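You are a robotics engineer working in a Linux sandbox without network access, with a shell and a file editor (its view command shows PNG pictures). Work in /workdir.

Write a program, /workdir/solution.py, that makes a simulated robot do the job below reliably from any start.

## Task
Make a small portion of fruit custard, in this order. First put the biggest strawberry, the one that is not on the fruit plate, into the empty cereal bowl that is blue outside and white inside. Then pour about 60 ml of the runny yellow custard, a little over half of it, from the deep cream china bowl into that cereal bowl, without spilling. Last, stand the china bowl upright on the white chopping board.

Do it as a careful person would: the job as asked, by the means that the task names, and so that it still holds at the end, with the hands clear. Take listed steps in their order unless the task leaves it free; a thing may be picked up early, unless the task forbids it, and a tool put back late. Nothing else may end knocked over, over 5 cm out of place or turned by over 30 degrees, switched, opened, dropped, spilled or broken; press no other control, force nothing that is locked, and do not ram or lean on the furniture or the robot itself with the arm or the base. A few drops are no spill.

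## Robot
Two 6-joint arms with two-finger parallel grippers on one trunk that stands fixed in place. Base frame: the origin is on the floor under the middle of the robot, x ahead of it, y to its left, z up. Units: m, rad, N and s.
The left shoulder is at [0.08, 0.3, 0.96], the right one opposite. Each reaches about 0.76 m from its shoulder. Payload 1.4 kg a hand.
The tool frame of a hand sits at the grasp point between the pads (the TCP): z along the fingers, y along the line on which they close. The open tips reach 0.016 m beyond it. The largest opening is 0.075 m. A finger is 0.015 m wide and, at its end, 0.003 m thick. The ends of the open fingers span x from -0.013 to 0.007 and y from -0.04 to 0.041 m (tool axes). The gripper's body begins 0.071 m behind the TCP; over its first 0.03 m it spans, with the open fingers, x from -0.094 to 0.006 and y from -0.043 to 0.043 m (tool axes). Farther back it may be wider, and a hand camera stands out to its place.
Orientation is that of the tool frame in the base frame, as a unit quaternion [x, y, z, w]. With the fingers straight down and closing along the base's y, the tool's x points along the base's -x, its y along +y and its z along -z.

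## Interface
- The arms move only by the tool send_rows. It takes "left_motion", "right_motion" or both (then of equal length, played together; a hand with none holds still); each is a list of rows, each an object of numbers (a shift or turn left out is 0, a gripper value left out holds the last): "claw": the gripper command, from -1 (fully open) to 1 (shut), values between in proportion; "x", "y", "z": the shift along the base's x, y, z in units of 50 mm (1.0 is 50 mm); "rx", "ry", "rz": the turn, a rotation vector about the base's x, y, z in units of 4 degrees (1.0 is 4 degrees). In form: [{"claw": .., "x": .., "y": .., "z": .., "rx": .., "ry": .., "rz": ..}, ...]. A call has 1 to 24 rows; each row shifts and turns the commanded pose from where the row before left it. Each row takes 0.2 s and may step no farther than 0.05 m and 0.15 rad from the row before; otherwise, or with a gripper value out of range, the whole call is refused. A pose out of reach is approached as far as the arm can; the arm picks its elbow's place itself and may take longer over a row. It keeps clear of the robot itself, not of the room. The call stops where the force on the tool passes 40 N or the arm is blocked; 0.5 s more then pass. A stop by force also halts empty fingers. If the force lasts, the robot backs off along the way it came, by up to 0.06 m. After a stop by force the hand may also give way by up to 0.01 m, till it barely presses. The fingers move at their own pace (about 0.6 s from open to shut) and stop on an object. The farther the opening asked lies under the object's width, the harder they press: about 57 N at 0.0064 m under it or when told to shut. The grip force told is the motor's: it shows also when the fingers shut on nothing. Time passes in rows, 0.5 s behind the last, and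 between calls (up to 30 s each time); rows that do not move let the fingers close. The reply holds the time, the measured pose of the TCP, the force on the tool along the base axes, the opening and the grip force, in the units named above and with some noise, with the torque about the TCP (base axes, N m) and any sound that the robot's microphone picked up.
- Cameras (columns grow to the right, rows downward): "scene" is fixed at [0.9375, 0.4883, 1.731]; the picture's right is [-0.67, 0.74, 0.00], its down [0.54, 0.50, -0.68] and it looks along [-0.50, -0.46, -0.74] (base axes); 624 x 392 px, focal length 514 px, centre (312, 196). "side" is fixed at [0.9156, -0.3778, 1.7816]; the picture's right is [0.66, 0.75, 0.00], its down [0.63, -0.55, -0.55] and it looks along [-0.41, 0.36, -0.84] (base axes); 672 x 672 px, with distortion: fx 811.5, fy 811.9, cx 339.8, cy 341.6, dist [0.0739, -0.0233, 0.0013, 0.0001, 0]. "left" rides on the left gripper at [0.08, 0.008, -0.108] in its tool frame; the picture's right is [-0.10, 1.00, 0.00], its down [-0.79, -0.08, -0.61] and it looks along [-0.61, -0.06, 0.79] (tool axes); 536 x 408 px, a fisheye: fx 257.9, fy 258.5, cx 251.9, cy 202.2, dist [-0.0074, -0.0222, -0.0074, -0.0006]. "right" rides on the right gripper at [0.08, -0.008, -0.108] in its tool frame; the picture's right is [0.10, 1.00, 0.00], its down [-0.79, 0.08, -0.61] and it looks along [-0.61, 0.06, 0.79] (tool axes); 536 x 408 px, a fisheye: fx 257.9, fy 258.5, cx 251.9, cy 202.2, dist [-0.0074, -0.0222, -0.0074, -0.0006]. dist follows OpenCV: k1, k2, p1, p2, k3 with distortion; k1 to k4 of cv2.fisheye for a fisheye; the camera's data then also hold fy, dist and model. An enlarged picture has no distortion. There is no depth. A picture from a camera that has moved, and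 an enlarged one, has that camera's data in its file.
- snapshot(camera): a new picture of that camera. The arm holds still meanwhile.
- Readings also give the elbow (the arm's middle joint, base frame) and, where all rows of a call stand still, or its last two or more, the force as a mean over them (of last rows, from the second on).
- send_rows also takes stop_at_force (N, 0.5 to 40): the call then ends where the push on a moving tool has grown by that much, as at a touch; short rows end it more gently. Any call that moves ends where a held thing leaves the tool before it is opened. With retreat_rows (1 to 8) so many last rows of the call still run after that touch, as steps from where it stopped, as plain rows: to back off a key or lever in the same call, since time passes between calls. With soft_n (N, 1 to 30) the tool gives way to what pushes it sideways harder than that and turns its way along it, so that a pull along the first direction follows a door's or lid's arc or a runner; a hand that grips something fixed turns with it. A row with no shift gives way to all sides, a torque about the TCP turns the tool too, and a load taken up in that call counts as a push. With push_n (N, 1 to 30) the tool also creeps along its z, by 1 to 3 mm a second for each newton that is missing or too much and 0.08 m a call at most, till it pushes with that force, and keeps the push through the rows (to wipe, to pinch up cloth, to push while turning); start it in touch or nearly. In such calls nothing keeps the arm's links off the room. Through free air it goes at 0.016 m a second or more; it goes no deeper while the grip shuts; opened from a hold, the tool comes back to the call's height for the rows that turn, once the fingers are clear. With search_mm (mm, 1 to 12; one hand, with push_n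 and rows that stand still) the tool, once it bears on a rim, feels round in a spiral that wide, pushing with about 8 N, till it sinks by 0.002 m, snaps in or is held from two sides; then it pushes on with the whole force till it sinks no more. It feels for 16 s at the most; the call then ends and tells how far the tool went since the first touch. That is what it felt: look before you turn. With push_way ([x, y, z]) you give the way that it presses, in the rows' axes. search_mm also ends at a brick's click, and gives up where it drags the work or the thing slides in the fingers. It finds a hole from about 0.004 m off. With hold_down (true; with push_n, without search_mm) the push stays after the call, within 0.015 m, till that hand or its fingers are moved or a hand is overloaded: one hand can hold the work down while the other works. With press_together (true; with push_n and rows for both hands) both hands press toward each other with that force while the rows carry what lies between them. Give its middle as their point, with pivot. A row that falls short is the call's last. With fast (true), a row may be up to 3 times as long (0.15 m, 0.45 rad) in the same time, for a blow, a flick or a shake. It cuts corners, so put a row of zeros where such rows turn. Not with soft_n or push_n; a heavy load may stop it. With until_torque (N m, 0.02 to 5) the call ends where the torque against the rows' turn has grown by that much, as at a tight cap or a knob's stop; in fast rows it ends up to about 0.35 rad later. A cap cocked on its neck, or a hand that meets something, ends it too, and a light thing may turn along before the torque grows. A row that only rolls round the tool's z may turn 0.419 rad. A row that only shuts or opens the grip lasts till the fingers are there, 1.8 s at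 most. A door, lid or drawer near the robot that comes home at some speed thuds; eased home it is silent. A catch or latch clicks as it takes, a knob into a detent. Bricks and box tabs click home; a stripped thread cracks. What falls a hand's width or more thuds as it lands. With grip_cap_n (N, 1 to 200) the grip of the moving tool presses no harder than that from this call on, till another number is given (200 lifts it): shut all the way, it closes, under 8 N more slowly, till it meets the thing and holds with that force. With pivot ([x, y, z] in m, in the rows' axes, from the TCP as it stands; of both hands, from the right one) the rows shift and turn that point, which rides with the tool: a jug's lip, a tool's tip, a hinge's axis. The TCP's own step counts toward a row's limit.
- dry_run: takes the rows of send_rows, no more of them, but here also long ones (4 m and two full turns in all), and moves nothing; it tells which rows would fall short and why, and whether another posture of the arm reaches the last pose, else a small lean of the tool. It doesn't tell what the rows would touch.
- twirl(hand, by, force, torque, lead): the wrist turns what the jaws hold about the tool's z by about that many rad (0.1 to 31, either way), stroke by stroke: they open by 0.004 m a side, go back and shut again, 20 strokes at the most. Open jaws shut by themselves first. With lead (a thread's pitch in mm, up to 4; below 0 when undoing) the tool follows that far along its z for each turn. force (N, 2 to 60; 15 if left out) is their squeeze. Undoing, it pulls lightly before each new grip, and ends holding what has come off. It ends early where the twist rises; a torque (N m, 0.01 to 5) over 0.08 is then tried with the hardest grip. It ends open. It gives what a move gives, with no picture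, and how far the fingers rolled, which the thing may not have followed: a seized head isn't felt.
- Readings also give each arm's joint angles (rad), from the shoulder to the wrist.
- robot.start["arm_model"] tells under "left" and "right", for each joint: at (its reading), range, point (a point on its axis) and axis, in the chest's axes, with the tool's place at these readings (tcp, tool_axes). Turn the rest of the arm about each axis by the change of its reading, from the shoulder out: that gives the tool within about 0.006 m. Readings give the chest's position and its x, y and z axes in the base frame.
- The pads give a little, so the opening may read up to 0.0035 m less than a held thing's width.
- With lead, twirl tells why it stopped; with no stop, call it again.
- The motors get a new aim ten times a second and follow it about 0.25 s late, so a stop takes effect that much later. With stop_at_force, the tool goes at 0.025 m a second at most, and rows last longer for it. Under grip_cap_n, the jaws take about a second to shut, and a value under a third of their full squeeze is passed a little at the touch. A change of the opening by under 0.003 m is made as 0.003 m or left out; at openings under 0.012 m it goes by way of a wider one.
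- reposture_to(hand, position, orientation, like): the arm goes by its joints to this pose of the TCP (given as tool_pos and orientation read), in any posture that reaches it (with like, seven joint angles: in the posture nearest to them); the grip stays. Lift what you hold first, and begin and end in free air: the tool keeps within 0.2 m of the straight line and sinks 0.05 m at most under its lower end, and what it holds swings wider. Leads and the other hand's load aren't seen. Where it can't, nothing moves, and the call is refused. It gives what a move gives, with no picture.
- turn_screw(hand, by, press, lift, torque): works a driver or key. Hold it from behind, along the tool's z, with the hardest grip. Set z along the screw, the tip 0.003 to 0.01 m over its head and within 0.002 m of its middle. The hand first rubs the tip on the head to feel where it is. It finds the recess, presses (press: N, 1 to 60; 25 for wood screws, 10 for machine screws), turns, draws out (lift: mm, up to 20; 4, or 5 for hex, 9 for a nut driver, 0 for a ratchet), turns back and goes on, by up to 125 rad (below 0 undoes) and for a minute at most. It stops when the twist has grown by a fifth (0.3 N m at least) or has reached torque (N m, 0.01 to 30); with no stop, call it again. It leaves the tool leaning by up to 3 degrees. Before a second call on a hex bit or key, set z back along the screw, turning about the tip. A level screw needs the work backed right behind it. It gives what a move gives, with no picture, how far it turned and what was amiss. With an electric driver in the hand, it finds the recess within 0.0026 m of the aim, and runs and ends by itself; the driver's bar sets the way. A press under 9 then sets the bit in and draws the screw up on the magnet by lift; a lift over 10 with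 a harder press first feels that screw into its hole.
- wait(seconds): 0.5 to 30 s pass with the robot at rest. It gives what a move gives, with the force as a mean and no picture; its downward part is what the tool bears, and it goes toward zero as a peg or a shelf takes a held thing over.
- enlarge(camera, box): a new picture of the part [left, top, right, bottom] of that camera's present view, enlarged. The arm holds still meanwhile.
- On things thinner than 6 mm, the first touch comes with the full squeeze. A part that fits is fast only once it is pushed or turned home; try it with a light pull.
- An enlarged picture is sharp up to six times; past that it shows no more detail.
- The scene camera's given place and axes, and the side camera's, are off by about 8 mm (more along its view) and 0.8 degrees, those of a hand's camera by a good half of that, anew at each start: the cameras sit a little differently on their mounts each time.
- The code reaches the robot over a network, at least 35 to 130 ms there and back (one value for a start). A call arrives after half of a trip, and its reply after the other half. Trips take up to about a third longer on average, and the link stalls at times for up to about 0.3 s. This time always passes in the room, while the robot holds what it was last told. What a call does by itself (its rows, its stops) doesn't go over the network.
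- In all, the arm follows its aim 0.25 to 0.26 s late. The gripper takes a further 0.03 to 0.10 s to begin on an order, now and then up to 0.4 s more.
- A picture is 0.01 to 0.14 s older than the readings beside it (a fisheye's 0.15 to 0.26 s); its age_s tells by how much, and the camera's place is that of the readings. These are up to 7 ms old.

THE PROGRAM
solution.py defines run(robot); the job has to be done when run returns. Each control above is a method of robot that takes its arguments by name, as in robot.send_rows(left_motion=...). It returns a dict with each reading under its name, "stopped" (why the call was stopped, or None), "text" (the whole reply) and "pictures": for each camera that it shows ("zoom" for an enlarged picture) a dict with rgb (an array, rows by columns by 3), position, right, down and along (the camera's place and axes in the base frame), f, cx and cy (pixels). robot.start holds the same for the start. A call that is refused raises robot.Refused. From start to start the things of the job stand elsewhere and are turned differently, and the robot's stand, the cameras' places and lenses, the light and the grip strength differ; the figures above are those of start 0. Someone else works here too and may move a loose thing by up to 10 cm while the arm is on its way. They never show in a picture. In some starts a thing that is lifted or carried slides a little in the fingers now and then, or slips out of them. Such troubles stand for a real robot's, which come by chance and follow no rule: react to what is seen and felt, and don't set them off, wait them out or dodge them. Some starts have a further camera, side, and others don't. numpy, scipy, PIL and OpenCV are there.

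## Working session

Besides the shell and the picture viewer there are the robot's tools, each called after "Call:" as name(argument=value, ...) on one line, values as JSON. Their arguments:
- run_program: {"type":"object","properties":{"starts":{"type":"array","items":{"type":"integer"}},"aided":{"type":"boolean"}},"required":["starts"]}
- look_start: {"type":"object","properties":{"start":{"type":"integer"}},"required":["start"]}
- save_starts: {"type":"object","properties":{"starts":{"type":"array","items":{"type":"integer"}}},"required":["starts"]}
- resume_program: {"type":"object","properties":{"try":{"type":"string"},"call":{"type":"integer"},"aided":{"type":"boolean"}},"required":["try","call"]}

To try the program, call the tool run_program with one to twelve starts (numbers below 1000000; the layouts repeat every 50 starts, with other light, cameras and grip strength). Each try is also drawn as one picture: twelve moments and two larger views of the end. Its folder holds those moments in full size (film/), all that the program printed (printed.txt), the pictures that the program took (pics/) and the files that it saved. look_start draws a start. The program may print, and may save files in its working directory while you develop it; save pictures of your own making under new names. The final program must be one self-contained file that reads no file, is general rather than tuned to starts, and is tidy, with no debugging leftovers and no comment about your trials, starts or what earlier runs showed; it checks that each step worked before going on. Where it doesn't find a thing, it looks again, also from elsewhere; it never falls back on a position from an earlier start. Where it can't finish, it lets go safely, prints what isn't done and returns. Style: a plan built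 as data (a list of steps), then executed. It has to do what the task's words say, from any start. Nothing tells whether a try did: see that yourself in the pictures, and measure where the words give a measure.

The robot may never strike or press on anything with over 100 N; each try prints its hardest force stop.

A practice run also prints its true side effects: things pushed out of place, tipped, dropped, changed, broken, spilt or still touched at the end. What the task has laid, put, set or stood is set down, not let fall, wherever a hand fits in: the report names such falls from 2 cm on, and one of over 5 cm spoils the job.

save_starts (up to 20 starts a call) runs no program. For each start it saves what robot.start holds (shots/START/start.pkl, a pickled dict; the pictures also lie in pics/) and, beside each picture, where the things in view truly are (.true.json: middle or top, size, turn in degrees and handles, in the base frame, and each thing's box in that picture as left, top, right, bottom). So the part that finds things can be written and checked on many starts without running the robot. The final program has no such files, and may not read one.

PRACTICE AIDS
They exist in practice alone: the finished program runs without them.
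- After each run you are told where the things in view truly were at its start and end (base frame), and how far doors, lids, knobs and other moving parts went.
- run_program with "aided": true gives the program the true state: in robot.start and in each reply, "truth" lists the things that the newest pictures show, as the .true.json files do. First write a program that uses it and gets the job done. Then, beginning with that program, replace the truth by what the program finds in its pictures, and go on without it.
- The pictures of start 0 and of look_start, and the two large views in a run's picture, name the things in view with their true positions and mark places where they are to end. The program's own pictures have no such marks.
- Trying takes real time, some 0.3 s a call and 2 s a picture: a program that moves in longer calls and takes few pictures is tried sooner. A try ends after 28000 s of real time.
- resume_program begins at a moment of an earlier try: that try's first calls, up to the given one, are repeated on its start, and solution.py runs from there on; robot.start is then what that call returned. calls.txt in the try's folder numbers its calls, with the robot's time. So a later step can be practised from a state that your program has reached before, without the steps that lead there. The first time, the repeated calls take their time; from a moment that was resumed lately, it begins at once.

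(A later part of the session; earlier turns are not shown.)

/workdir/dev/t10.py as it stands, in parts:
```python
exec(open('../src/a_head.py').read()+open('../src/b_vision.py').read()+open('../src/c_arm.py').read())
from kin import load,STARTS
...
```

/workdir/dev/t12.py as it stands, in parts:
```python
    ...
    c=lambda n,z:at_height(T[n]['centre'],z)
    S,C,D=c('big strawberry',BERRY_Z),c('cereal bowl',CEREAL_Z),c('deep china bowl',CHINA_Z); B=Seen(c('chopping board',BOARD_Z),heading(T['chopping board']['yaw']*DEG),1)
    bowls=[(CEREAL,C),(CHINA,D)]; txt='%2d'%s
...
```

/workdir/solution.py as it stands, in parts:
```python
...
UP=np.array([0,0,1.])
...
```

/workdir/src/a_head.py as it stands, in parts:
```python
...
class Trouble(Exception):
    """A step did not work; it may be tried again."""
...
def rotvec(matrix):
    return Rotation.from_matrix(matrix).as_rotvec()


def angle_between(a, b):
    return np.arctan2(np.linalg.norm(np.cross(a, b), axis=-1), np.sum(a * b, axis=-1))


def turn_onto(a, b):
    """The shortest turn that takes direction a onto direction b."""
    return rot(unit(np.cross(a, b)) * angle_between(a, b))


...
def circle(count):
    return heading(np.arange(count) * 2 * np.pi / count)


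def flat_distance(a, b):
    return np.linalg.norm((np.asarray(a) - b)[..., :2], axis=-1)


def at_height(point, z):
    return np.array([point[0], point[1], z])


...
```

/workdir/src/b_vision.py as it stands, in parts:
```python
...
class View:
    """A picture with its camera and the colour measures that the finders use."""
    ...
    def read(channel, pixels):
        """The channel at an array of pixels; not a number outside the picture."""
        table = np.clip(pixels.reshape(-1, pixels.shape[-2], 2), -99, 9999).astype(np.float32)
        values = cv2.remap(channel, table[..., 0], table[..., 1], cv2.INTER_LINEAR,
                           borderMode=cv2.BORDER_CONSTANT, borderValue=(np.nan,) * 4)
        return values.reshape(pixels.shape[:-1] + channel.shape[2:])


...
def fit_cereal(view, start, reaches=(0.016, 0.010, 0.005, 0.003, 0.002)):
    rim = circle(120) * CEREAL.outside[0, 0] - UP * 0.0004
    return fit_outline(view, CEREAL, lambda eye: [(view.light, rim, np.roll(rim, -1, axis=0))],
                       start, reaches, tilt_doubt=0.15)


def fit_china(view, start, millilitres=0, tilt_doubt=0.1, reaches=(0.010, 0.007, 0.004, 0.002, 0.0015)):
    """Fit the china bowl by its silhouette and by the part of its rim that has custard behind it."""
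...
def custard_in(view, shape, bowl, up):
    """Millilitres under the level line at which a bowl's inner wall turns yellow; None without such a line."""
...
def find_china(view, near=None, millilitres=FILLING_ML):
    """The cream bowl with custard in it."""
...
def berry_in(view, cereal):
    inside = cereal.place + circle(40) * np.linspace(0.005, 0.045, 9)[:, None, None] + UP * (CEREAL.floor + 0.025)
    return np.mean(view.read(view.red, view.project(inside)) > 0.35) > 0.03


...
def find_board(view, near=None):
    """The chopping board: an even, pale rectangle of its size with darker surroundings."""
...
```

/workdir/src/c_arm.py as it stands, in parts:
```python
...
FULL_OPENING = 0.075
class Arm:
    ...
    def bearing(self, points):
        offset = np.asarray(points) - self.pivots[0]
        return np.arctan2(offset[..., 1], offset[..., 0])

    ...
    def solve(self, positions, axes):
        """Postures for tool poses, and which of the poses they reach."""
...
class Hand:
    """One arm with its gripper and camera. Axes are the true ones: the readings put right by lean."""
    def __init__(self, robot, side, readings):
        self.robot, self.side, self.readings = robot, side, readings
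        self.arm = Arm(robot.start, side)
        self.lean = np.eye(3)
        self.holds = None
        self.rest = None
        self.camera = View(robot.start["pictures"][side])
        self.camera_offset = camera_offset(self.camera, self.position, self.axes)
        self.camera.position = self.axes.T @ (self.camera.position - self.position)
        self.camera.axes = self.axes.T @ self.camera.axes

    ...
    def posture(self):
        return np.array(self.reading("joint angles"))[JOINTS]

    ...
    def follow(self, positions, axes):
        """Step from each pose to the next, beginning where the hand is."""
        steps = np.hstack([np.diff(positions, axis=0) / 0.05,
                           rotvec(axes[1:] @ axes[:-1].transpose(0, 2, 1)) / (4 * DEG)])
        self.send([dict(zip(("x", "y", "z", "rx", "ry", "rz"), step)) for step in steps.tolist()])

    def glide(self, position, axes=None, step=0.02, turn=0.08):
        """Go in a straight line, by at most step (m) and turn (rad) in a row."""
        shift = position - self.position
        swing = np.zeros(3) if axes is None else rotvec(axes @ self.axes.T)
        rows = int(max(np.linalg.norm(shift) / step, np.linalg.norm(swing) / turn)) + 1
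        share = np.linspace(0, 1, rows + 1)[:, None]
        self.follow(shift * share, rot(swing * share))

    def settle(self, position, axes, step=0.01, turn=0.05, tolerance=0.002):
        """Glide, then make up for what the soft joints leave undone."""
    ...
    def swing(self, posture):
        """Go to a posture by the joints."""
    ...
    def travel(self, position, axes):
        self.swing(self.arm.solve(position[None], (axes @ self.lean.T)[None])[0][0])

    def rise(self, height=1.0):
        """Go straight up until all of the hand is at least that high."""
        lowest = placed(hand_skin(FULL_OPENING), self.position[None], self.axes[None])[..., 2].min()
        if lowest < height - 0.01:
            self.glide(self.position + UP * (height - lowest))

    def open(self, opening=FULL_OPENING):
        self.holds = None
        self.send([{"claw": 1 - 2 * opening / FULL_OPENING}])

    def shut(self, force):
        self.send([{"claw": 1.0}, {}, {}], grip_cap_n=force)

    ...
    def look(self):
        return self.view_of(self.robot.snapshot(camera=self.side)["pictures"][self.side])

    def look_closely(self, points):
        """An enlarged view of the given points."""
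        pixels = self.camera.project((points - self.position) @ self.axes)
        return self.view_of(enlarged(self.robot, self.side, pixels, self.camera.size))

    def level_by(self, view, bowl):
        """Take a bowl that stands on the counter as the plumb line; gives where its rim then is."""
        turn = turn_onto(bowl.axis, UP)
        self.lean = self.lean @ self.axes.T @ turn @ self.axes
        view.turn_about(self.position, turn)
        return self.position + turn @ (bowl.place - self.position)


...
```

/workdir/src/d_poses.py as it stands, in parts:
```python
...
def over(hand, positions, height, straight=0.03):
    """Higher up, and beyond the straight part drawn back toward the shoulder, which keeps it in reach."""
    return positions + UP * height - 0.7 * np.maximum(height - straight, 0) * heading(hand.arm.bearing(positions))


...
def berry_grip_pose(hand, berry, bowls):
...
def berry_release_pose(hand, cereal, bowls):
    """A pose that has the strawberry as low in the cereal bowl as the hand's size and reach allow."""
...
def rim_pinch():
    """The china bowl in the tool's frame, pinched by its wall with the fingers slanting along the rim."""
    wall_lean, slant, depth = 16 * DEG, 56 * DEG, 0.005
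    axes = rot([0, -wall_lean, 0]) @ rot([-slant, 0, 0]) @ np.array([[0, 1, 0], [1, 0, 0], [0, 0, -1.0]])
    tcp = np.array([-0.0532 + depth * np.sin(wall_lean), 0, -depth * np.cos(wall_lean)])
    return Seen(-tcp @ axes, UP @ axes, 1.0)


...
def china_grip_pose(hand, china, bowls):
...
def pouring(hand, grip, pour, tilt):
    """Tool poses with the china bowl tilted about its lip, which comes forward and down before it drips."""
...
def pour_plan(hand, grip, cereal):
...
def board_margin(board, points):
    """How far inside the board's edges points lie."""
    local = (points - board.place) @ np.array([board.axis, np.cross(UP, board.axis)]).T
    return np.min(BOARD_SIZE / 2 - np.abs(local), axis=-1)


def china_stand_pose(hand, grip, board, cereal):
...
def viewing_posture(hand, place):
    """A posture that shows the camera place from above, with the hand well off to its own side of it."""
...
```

```bash
cd /workdir
python - <<'EOF'
p='src/c_arm.py'; s=open(p).read()
s=s.replace('''        self.holds = None
        self.rest = None
''','''        self.holds = None
        self.rest = self.arm.solve(self.position[None] + [-0.03, 0, 0.125], self.axes[None])[0][0]
''')
s=s.replace('''    def open(self, opening=FULL_OPENING):''','''    def withdraw(self, aside=0.0):
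        """Go to the resting posture in front of the counter, turned outward by aside (rad)."""
        self.rise()
        outward = np.sign(self.arm.pivots[0, 1]) * self.arm.axles[0, 2]
        self.swing(self.rest + np.eye(6)[0] * outward * aside)

    def touch_down(self, height):
        """Sink in short steps till the hand stays behind them, near the height where its load should land."""
        self.glide(at_height(self.position, height + 0.010), step=0.004)
        behind = 0.0
        while self.position[2] > height - 0.03:
            before = self.position[2]
            self.glide(self.position - UP * 0.005, step=0.003)
            behind += 0.005 - (before - self.position[2])
            if behind > (0.012 if self.position[2] < height + 0.008 else 0.025):
                self.glide(self.position + UP * 0.008)
                return
        raise Trouble("nothing is there to stand on")

    def open(self, opening=FULL_OPENING):''')
open(p,'w').write(s)
EOF
cat > src/e_job.py <<'EOF'


# ---------------------------------------------------------------- the job

BERRY, CEREAL_BOWL, CHINA_BOWL, BOARD = "strawberry", "cereal bowl", "china bowl", "chopping board"
FINDERS = {BERRY: (find_berry, BERRY_Z), CEREAL_BOWL: (find_cereal, CEREAL_Z),
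           CHINA_BOWL: (find_china, CHINA_Z), BOARD: (find_board, BOARD_Z)}
HELD_WIDTHS = {BERRY: (0.024, 0.046), CHINA_BOWL: (0.002, 0.014)}
BERRY_GRIP_N = 4.0
RIM_GRIP_N = 40.0

FIRST_TILT = 36 * DEG
MOST_TILT = 56 * DEG
ML_PER_TILT = 3.2 / DEG
BERRY_ML = 0.0


def on_level(view, place, height):
    """Where the line of sight to place is at that height."""
    return view.position + (place - view.position) * (height - view.position[2]) / (place[2] - view.position[2])


class Job:
    """What is known about the kitchen, and the actions and checks that the plan is made of."""

    def __init__(self, robot):
        self.robot = robot
        readings = dict(robot.start)
        self.left, self.right = (Hand(robot, side, readings) for side in ("left", "right"))
        self.fixed_cameras = [name for name in robot.start["pictures"] if name not in ("left", "right")]
        self.seen = {}
        self.watched = None
        self.taken_from = None
        self.grip = None
        self.pour = None
        self.tilt = 0.0
        self.poured = 0.0

    # Looking about

    def fixed_views(self):
        return [View(self.robot.snapshot(camera=name)["pictures"][name]) for name in self.fixed_cameras]

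    def outlooks(self):
        """Ever more thorough looks: as things are, with the free hands out of the way, and through those hands."""
        yield self.fixed_views()
        free = [hand for hand in (self.left, self.right) if not hand.holds]
        self.watched = None
        for hand in free:
            hand.withdraw(aside=0.7)
        yield self.fixed_views()
        for hand in free:
            for place in ([0.55, 0.0, COUNTER_Z], [0.55, 0.9 * hand.arm.pivots[0, 1], COUNTER_Z]):
                hand.swing(viewing_posture(hand, np.array(place)))
                view = hand.look()
                hand.withdraw()
                yield [view]

    def note(self, name, views):
        """Note where the views show a thing, if they do."""
        find, height = FINDERS[name]
        finds = [seen._replace(place=on_level(view, seen.place, height)) for view in views if (seen := find(view))]
        if finds:
            best = max(finds, key=lambda seen: seen.support)
            agreeing = [seen.place for seen in finds if flat_distance(seen.place, best.place) < 0.05]
            self.seen[name] = best._replace(place=np.mean(agreeing, axis=0))
        return bool(finds)

    def locate(self, *names):
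        for views in self.outlooks():
            names = [name for name in names if not self.note(name, views)]
            if not names:
                return
        raise Trouble(f"the {names[0]} is nowhere to be seen")

    def bowls(self, but=None):
        return [(shape, self.seen[name].place) for name, shape in ((CEREAL_BOWL, CEREAL), (CHINA_BOWL, CHINA))
                if name != but]

    def look_at(self, hand, name):
        """Measure a thing against a hand; gives how far it is from where it was thought to be."""
        view, before = hand.look(), self.seen[name]
        seen = None
        if name == CHINA_BOWL:
            seen = fit_china(view, before._replace(axis=UP), FILLING_ML - self.poured)
            seen = seen if seen.support > 0.6 and flat_distance(seen.place, before.place) < 0.012 else None
        seen = seen or FINDERS[name][0](view, before.place)
        if seen is None:
            return None
        self.seen[name] = seen._replace(place=hand.level_by(view, seen))
        return flat_distance(self.seen[name].place, before.place)

    def close_in(self, name, plan, waypoints):
        """Bring the right hand to the pose that plan gives for a thing, looking again from each waypoint."""
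        hand, stage = self.right, 0
        position, axes = plan(self.seen[name].place)
        hand.rise()
        hand.travel(waypoints(position)[0], axes)
        for _ in range(8):
            hand.settle(waypoints(position)[stage], axes, tolerance=0.004)
            moved = self.look_at(hand, name)
            if moved is None or moved > (0.012 if stage else 0.02):
                if stage:
                    hand.glide(waypoints(position)[0])
                elif moved is None:
                    self.locate(name)
                stage = 0
                position, axes = plan(self.seen[name].place)
                hand.travel(waypoints(position)[0], axes)
                continue
            position, axes = plan(self.seen[name].place)
            stage += 1
            if stage == len(waypoints(position)):
                hand.settle(waypoints(position)[-1], axes, tolerance=0.003)
                hand.settle(position, axes, step=0.008)
                return position, axes
        raise Trouble(f"the {name} does not stay where it is seen")

    def watch(self, place):
        if self.watched is None or flat_distance(place, self.watched) > 0.035:
            self.left.rise()
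            self.left.shut(10)
            self.left.swing(viewing_posture(self.left, place))
            self.watched = place

    def watch_cereal(self):
        """A close view of the cereal bowl from the left hand, with the bowl as that view shows it."""
        for _ in range(4):
            self.watch(self.seen[CEREAL_BOWL].place)
            if self.look_at(self.left, CEREAL_BOWL) is None:
                self.locate(CEREAL_BOWL)
            elif flat_distance(self.seen[CEREAL_BOWL].place, self.watched) <= 0.035:
                place = self.seen[CEREAL_BOWL].place
                view = self.left.look_closely(place + circle(16) * 0.09)
                cereal = fit_cereal(view, Seen(place, UP, 0), (0.005, 0.003, 0.002, 0.001))
                if cereal.support > 0.55:
                    return view, cereal
        raise Trouble("the left hand gets no view of the cereal bowl")

    def still_holds(self, name):
        low, high = HELD_WIDTHS[name]
        if self.right.holds == name and not low < self.right.reading("width") < high:
            self.right.holds = None
        return self.right.holds == name

    def must_hold(self, name):
        if not self.still_holds(name):
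            raise Trouble(f"the {name} is not in the fingers")

    def take_hold(self, name, force):
        self.taken_from = self.right.position, self.right.axes
        self.right.shut(force)
        self.right.holds = name
        self.must_hold(name)

    # The strawberry

    def survey(self):
        self.locate(BERRY, CEREAL_BOWL, CHINA_BOWL, BOARD)

    def has_seen_all(self):
        return len(self.seen) == len(FINDERS)

    def take_berry(self):
        if self.still_holds(BERRY):
            return
        hand = self.right
        if self.taken_from:
            hand.withdraw()
            self.locate(BERRY, CEREAL_BOWL, CHINA_BOWL)
        hand.open()
        position, _ = self.close_in(BERRY, lambda place: berry_grip_pose(hand, place, self.bowls()),
                                    lambda at: [at + UP * BERRY_HOVER, at + UP * 0.04])
        self.take_hold(BERRY, BERRY_GRIP_N)
        hand.glide(position + UP * BERRY_HOVER, step=0.012)
        self.must_hold(BERRY)

    def lay_berry(self):
        hand = self.right

        def waypoints(at):
            return [over(hand, at, CEREAL_Z + 0.065 - at[2], 0)]

        position, axes = self.close_in(CEREAL_BOWL, lambda place: berry_release_pose(hand, place, self.bowls()), waypoints)
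        self.must_hold(BERRY)
        hand.open(min(hand.reading("width") + 0.014, BERRY_OPENING + 0.004))
        hand.glide(position + UP * 0.012)
        hand.glide(waypoints(position)[0], axes, step=0.012)

    def berry_is_in(self):
        if self.still_holds(BERRY):
            return False
        self.right.withdraw()
        return berry_in(*self.watch_cereal())

    # The custard

    def feel_china(self):
        """Measure how the china bowl sits in the fingers; tells whether it has slid."""
        self.must_hold(CHINA_BOWL)
        hand, before = self.right, self.grip
        seen = fit_china(hand.look(), self.held_china(), 0, 0.3, (0.014, 0.010, 0.007, 0.004, 0.002, 0.0015))
        now = Seen((seen.place - hand.position) @ hand.axes, seen.axis @ hand.axes, seen.support)
        slid = np.linalg.norm(now.place - before.place) > 0.006 or angle_between(now.axis, before.axis) > 5 * DEG
        if now.support > 0.5 and (slid or not before.support):
            self.grip = now
        return self.grip is not before

    def held_china(self):
        return Seen(self.right.position + self.right.axes @ self.grip.place, self.right.axes @ self.grip.axis, 1.0)

    def take_china(self):
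        if self.still_holds(CHINA_BOWL):
            return
        hand = self.right
        hand.withdraw()
        self.locate(CHINA_BOWL)
        hand.open(CHINA_OPENING)
        position, axes = self.close_in(CHINA_BOWL, lambda place: china_grip_pose(hand, place, self.bowls(CHINA_BOWL)),
                                       lambda at: [over(hand, at, CHINA_HOVER), over(hand, at, 0.035)])
        self.take_hold(CHINA_BOWL, RIM_GRIP_N)
        self.grip, self.pour, self.tilt = rim_pinch()._replace(support=0), None, 0.0
        hand.glide(over(hand, position, 0.04), axes, step=0.005)
        self.feel_china()
        upright = turn_onto(self.held_china().axis, UP) @ hand.axes
        lifted = over(hand, position, CARRY_Z - self.seen[CHINA_BOWL].place[2])
        hand.settle(at_height(lifted, CARRY_Z - (upright @ self.grip.place)[2]), upright, tolerance=0.005)

    def aim(self):
        """Bring the upright china bowl to its pouring place, by what the left hand sees of both bowls."""
        hand = self.right
        self.watch_cereal()
        target = self.seen[CEREAL_BOWL].place
        for _ in range(5):
            self.pour = pour_plan(hand, self.grip, target)
            hand.settle(*pouring(hand, self.grip, self.pour, 0.0), step=0.012, turn=0.04, tolerance=0.004)
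            self.feel_china()
            self.watch_cereal()
            cereal, held = self.seen[CEREAL_BOWL].place, self.held_china()
            china = find_china(self.left.look_closely(held.place + circle(16) * 0.10), held.place, FILLING_ML - self.poured)
            if china is None:
                raise Trouble("the left hand does not see the china bowl")
            hand.lean = hand.lean @ hand.axes.T @ turn_onto(held.axis, china.axis) @ hand.axes
            before, target = target, self.held_china().place + cereal - china.place
            if flat_distance(target, before) < 0.025:
                self.pour = pour_plan(hand, self.grip, target)
                hand.settle(*pouring(hand, self.grip, self.pour, 0.0), turn=0.04, tolerance=0.003)
                return
        raise Trouble("the china bowl does not get over the cereal bowl")

    def tip(self, tilt, pace):
        """Tilt the china bowl about its lip, by pace (rad) in a row."""
        hand = self.right
        tilts = np.linspace(self.tilt, tilt, int(abs(tilt - self.tilt) / pace) + 2)
        self.tilt = tilt
        hand.follow(*pouring(hand, self.grip, self.pour, tilts))

    def read_portion(self):
        """Read the custard's level in the cereal bowl, once it has come to rest."""
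        last = np.inf
        for _ in range(4):
            self.robot.wait(seconds=2)
            view, cereal = self.watch_cereal()
            reading = custard_in(view, CEREAL, cereal, cereal.axis)
            self.poured = max(reading - BERRY_ML, 0) if reading else 0.0
            if abs(self.poured - last) < 1.5:
                return
            last = self.poured

    def pour_portion(self):
        hand, tilt, aimed_at = self.right, FIRST_TILT, None
        for _ in range(8):
            if aimed_at is None or self.feel_china() or flat_distance(self.seen[CEREAL_BOWL].place, aimed_at) > 0.008:
                self.level_china()
                self.aim()
                aimed_at = self.seen[CEREAL_BOWL].place
                self.tip(17 * DEG, 2 * DEG)
                hand.settle(*pouring(hand, self.grip, self.pour, self.tilt), tolerance=0.003)
            self.tip(tilt, 1.0 * DEG)
            hand.glide(*pouring(hand, self.grip, self.pour, tilt), step=0.003, turn=1.0 * DEG)
            self.robot.wait(seconds=2.5)
            reached = angle_between(self.held_china().axis, UP)
            self.tip(tilt - 11 * DEG, 2.5 * DEG)
            self.read_portion()
            missing = PORTION_ML - self.poured
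            if missing < 3 or tilt >= MOST_TILT:
                break
            tilt = min(reached + min(missing if missing < 10 else 0.8 * missing, 22) / ML_PER_TILT, MOST_TILT)
        self.level_china()

    def level_china(self):
        if self.tilt:
            self.tip(0.0, 2.5 * DEG)

    def portion_is_in(self):
        return abs(self.poured - PORTION_ML) < 9

    # The china bowl's last place

    def stand_china(self):
        hand = self.right
        self.level_china()
        self.left.withdraw(aside=0.5)
        self.watched = None
        self.locate(BOARD)
        for _ in range(4):
            self.feel_china()
            board = self.seen[BOARD]
            position, axes = china_stand_pose(hand, self.grip, board, self.seen[CEREAL_BOWL].place)
            hand.settle(over(hand, position, CARRY_Z - BOARD_Z - CHINA.height), axes, step=0.014, turn=0.04, tolerance=0.008)
            self.place_board_by(self.held_china())
            if flat_distance(self.seen[BOARD].place, board.place) < 0.03:
                break
        self.feel_china()
        position, axes = china_stand_pose(hand, self.grip, self.seen[BOARD], self.seen[CEREAL_BOWL].place)
        hand.glide(over(hand, position, 0.055), axes, step=0.008)
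        hand.settle(over(hand, position, 0.03), axes, step=0.008, tolerance=0.004)
        self.put_down(position)

    def place_board_by(self, china):
        """Measure the board against the china bowl, where a view shows both."""
        finds = []
        for view in self.fixed_views():
            bowl = find_china(view, china.place, FILLING_ML - self.poured)
            if bowl:
                view.position = view.position + china.place - on_level(view, bowl.place, china.place[2])
                finds += filter(None, [find_board(view, self.seen[BOARD].place)])
        if finds:
            self.seen[BOARD] = max(finds, key=lambda seen: seen.support)
        else:
            self.locate(BOARD)
        return bool(finds)

    def put_down(self, position):
        """Lower what the right hand holds till it stands, let go of it and lift the hand off."""
        hand = self.right
        if hand.holds == CHINA_BOWL:
            hand.touch_down(position[2])
            self.seen[CHINA_BOWL] = self.held_china()
        else:
            hand.settle(position, hand.axes)
        hand.open(hand.reading("width") + 0.03)
        position = hand.position
        hand.settle(over(hand, position, 0.035), hand.axes, step=0.006, tolerance=0.008)
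        hand.glide(over(hand, position, 0.085))

    def china_is_on_board(self):
        if self.still_holds(CHINA_BOWL):
            return False
        self.right.withdraw(aside=0.5)
        for views in self.outlooks():
            for view in views:
                china = find_china(view, self.seen[CHINA_BOWL].place, FILLING_ML - self.poured)
                board = china and find_board(view, self.seen[BOARD].place)
                if board:
                    return board_margin(board, on_level(view, china.place, BOARD_Z + CHINA.height)) > 0.028
        return False

    # Ending

    def clear_hands(self):
        """Put back whatever is still held, and take both hands away from the counter."""
        hand = self.right
        if hand.holds and self.still_holds(hand.holds):
            position, axes = self.taken_from
            self.level_china()
            hand.rise()
            hand.glide(over(hand, position, CARRY_Z - CHINA_Z), axes, step=0.012, turn=0.04)
            hand.settle(over(hand, position, 0.03), axes, tolerance=0.005)
            self.put_down(position)
        for hand in (self.right, self.left):
            hand.withdraw()

    def hands_are_clear(self):
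        return all(not hand.holds and np.abs(hand.posture - hand.rest).max() < 0.25 for hand in (self.left, self.right))


Step = namedtuple("Step", "aim actions check tries")
PLAN = [
    Step("find the things", [Job.survey], Job.has_seen_all, 2),
    Step("put the strawberry into the cereal bowl", [Job.take_berry, Job.lay_berry], Job.berry_is_in, 5),
    Step("pour 60 ml of custard into the cereal bowl", [Job.take_china, Job.pour_portion], Job.portion_is_in, 3),
    Step("stand the china bowl on the chopping board", [Job.take_china, Job.stand_china], Job.china_is_on_board, 3),
]
ENDING = Step("clear the hands", [Job.clear_hands], Job.hands_are_clear, 3)


def carry_out(job, step):
    """Do a step till its check holds or its tries are used up."""
    for _ in range(step.tries):
        for action in (*step.actions, None):
            try:
                if action is None:
                    break
                action(job)
            except (Trouble, job.robot.Refused) as trouble:
                print(f"Trouble while trying to {step.aim}: {trouble}.")
                break
        try:
            if step.check(job):
                return True
        except (Trouble, job.robot.Refused) as trouble:
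            print(f"Trouble while checking '{step.aim}': {trouble}.")
    return False


def run(robot):
    job = Job(robot)
    undone = list(PLAN)
    while undone and carry_out(job, undone[0]):
        undone.pop(0)
    if not carry_out(job, ENDING):
        undone.append(ENDING)
    for step in undone:
        print(f"Not done: {step.aim}.")
    if not undone:
        print(f"Done, with about {job.poured:.0f} ml of custard poured.")
EOF
cat > src/z_debug.py <<'EOF'


# ---------------------------------------------------------------- DEV ONLY
import pickle, time, traceback
np.set_printoptions(suppress=True, linewidth=200, precision=3)
_LOG = open('log.txt', 'w'); _REC = []; _S = {}
def _log(*a): print('%6.1f' % _S.get('t', 0), *a, file=_LOG, flush=True)
def _mm(v): return '[' + ' '.join('%.1f' % (1000 * x) for x in v) + ']'
def _truth(key):
    for t in _S.get('truth') or []:
        if key in t['name'] and 'centre' in t and 'size' in t: return np.array(t['centre']), t.get('tilt')
    return None, None
class _Spy:
    def __init__(s, r): s.r = r; s.start = r.start; s.Refused = r.Refused; s.n = 0; _S['truth'] = r.start.get('truth')
    def __getattr__(s, name):
        def call(**k):
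            r = getattr(s.r, name)(**k); s.n += 1
            _S['t'] = r.get('time_s', _S.get('t', 0)); _S['n'] = s.n
            if r.get('truth'): _S['truth'] = r['truth']
            if name == 'send_rows':
                odd = [l for l in r['text'].split('\n') if not l.startswith(('time_s', 'left_', 'right_', 'chest', 'right joints allow', 'left joints allow'))]
                if odd or r['stopped']: _log('   ! call', s.n, r['stopped'], odd)
            for cam, p in r.get('pictures', {}).items(): p['tag'] = '%03d_%s' % (s.n, k.get('camera'))
            return r
        return call
_vinit = View.__init__
def _vi(s, p): _vinit(s, p); s.pic = p
View.__init__ = _vi
def _wrapfind(name, key=None, dz=0):
    f = globals()[name]
    def g(view, *a, **k):
        _S['depth'] = _S.get('depth', 0) + 1
        r = f(view, *a, **k); _S['depth'] -= 1
        if _S['depth'] == 0:
            txt = r
            if isinstance(r, Seen):
                txt = '%s tilt %.1f sup %.2f' % (_mm(r.place), angle_between(r.axis, UP) / DEG, r.support); t, tl = _truth(key)
                if t is not None: txt += ' err %s truetilt %s' % (_mm(r.place - t - UP * dz), tl)
            _log('    ', name, view.pic.get('tag'), txt)
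            pic = {k2: v for k2, v in view.pic.items() if k2 != 'rgb'}; pic.update(position=view.position, right=view.axes[:, 0], down=view.axes[:, 1], along=view.axes[:, 2])
            _S.setdefault('ims', {}).setdefault(pic.get('tag'), cv2.imencode('.png', view.pic['rgb'])[1])
            cl = lambda x: tuple(x) if isinstance(x, Seen) else ('CEREAL' if x is CEREAL else 'CHINA' if x is CHINA else x)
            _REC.append(dict(f=name, pic=pic, args=[cl(x) for x in a], out=cl(r), truth=_truth(key) if key else None))
        return r
    globals()[name] = g
for _a in (('find_berry', 'big straw'), ('find_cereal', 'cereal bowl', 0.034), ('find_china', 'china', 0.025), ('find_board', 'board', 0.006), ('fit_china', 'china', 0.025), ('fit_cereal', 'cereal bowl', 0.034), ('custard_in',), ('berry_in',)): _wrapfind(*_a)
for _k, (_f, _h) in list(FINDERS.items()): FINDERS[_k] = (globals()[_f.__name__], _h)
def _wrapm(cls, name, after):
    f = getattr(cls, name)
    def g(s, *a, **k):
        n = _S.get('n', 0)
        try: r = f(s, *a, **k)
        except Exception as e: _log('  X', name, repr(e)); raise
        _log(' ', name, '(calls %d-%d)' % (n + 1, _S.get('n', 0)), after(s, r, *a)); return r
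    setattr(cls, name, g); return g
def _tt(key): t, tl = _truth(key); return '' if t is None else ' TRUE %s %s tilt %s' % (key, _mm(t), tl)
_wrapm(Hand, 'settle', lambda s, r, p, A, *a: '%s to %s miss %s %s elbow %.2f' % (s.side, _mm(p), _mm(s.position - p), (rotvec(s.axes @ A.T) / DEG).round(1), s.posture[2]))
_wrapm(Hand, 'swing', lambda s, r, q: '%s at %s dq %s' % (s.side, _mm(s.position), (s.posture - q).round(2)))
_wrapm(Hand, 'shut', lambda s, r, f: '%s at %s width %.4f force %.1f' % (s.side, _mm(s.position), s.reading('width'), s.reading('gripper_force')) + _tt('big straw') + _tt('china'))
_wrapm(Hand, 'touch_down', lambda s, r, h: 'z-h %.1f' % (1000 * (s.position[2] - h)) + _tt('china'))
_wrapm(Hand, 'level_by', lambda s, r, *a: '%s lean %s place %s' % (s.side, (rotvec(s.lean) / DEG).round(1), _mm(r)))
_open = Hand.open
def _op(s, *a): _log('  before open', _mm(s.position), 'w %.4f' % s.reading('width'), _tt('big straw'), _tt('china'), _tt('cereal bowl')); _open(s, *a)
Hand.open = _op
_wrapm(Job, 'feel_china', lambda s, r: 'slid %s grip %s %s w %.4f' % (r, _mm(s.grip.place), s.grip.axis, s.right.reading('width')))
_wrapm(Job, 'tip', lambda s, r, t, p: 'to %.1f read %.1f' % (t / DEG, angle_between(s.held_china().axis, UP) / DEG) + _tt('china'))
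_wrapm(Job, 'read_portion', lambda s, r: 'POURED %.1f' % s.poured)
_wrapm(Job, 'aim', lambda s, r: 'target %s yaw %.0f lip %.0f lean %s' % (_mm(s.pour.target), (s.pour.yaw - s.right.arm.bearing(s.pour.target)) / DEG, s.pour.lip / DEG, (rotvec(s.right.lean) / DEG).round(1)) + _tt('cereal bowl'))
def _wrapplan(name):
    f = globals()[name]
    def g(hand, *a):
        p, A = f(hand, *a); _log('   ', name, _mm(p), 'pitch %.0f roll %.0f' % (angle_between(A[:, 2], -UP) / DEG, np.arcsin(A[2, 1]) / DEG), 'rel', _mm(p - a[0]) if isinstance(a[0], np.ndarray) else ''); return p, A
    globals()[name] = g
for _a in ('berry_grip_pose', 'berry_release_pose', 'china_grip_pose', 'china_stand_pose'): _wrapplan(_a)
_lc = Job.level_china
def _lvl(s):
    was = s.tilt; _lc(s)
    if was and s.watched is not None:
        s.robot.wait(seconds=3); _dev_china(s, 'after')
def _dev_china(s, tag):
    held = s.held_china(); v = s.left.look_closely(held.place + circle(16) * 0.085); b = find_china(v, held.place, FILLING_ML - s.poured)
    if b: _log('CHINA_ML', tag, custard_in(v, CHINA, b, UP))
Job.level_china = _lvl
_aim = Job.aim
def _aim2(s): _aim(s); s.robot.wait(seconds=2); _dev_china(s, 'before')
Job.aim = _aim2
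_co = carry_out
def carry_out(job, step):
    _log('STEP', step.aim, 'call', _S.get('n', 0)); r = _co(job, step); _log('STEP result', r); return r
_run = run
def run(robot):
    t = time.process_time()
    try: _run(_Spy(robot))
    except Exception: _log(traceback.format_exc()); raise
    finally:
        _log('cpu %.0f' % (time.process_time() - t)); pickle.dump((_REC, _S.get('ims')), open('rec.pkl', 'wb'))
EOF
cat > dev/build.sh <<'EOF'
#!/bin/sh
# build.sh [dev]: assemble solution.py
cd /workdir
cat src/[a-y]_*.py > solution.py
[ "$1" = dev ] && cat src/z_debug.py >> solution.py
python -c "import ast;ast.parse(open('solution.py').read())" && wc -l solution.py
EOF
chmod +x dev/build.sh; dev/build.sh dev; df -h /workdir | tail -1
```

```text
1327 solution.py
/dev/vda        252G  1.8G   80G   3% /
```

Call:
run_program(starts=[1], aided=true)

```text
start 1: the program ran to its end; ended at 126 s after 93 calls; force stops 0; side effects: none; picture: runs/008_start1/film.png
truly, at the start (base frame, m): big strawberry middle [0.46, -0.085, 0.918], turned -75.0 degrees; cereal bowl middle [0.623, -0.147, 0.934], turned 85.0 degrees; deep china bowl middle [0.572, -0.378, 0.926], turned 6.0 degrees; chopping board top [0.476, 0.165, 0.912], turned -81.0 degrees; chopping board middle [0.476, 0.165, 0.906], turned -81.0 degrees; top counter drawer middle [0.632, -0.3, 0.771], slid to 0.0 (shut 0.0, open 0.475); spoon middle [0.682, -0.365, 0.909], turned 85.0 degrees; baking cupboard door middle [0.434, 0.313, 0.506], turned to 0.0 degrees (shut 0.0, open 108.0); kitchen scale tare button middle [0.708, 0.239, 0.919], slid to -0.0 (shut 0.0, open 0.002); second counter drawer middle [0.632, -0.3, 0.629], slid to 0.0 (shut 0.0, open 0.475)
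truly, at the end (base frame, m): big strawberry middle [0.64, -0.145, 0.926], turned -69.0 degrees; cereal bowl middle [0.623, -0.147, 0.934], turned 85.0 degrees; deep china bowl middle [0.599, -0.39, 0.926], turned -1.0 degrees; chopping board top [0.476, 0.165, 0.912], turned -81.0 degrees; chopping board middle [0.476, 0.165, 0.906], turned -81.0 degrees; spoon middle [0.682, -0.365, 0.909], turned 85.0 degrees; top counter drawer middle [0.632, -0.3, 0.771], slid to 0.0 (shut 0.0, open 0.475); kitchen scale tare button middle [0.708, 0.239, 0.919], slid to -0.0 (shut 0.0, open 0.002)
truly, parts that move: top counter drawer slides from 0 (shut) to 475 (open) mm: 0 at the start, 0 to 0 on the way, 0 at the end; baking cupboard door turns from 0 (shut) to 108 (open) degrees: 0 at the start, 0 to 0 on the way, 0 at the end; kitchen scale tare button slides from 0 (shut) to 2 (open) mm: -0 at the start, -0 to -0 on the way, -0 at the end; second counter drawer slides from 0 (shut) to 475 (open) mm: 0 at the start, 0 to 0 on the way, 0 at the end
Trouble while trying to pour 60 ml of custard into the cereal bowl: the left hand does not see the china bowl.
Trouble while trying to pour 60 ml of custard into the cereal bowl: the left hand does not see the china bowl.
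Trouble while trying to pour 60 ml of custard into the cereal bowl: the left hand does not see the china bowl.
Not done: pour 60 ml of custard into the cereal bowl.
Not done: stand the china bowl on the chopping board.
```

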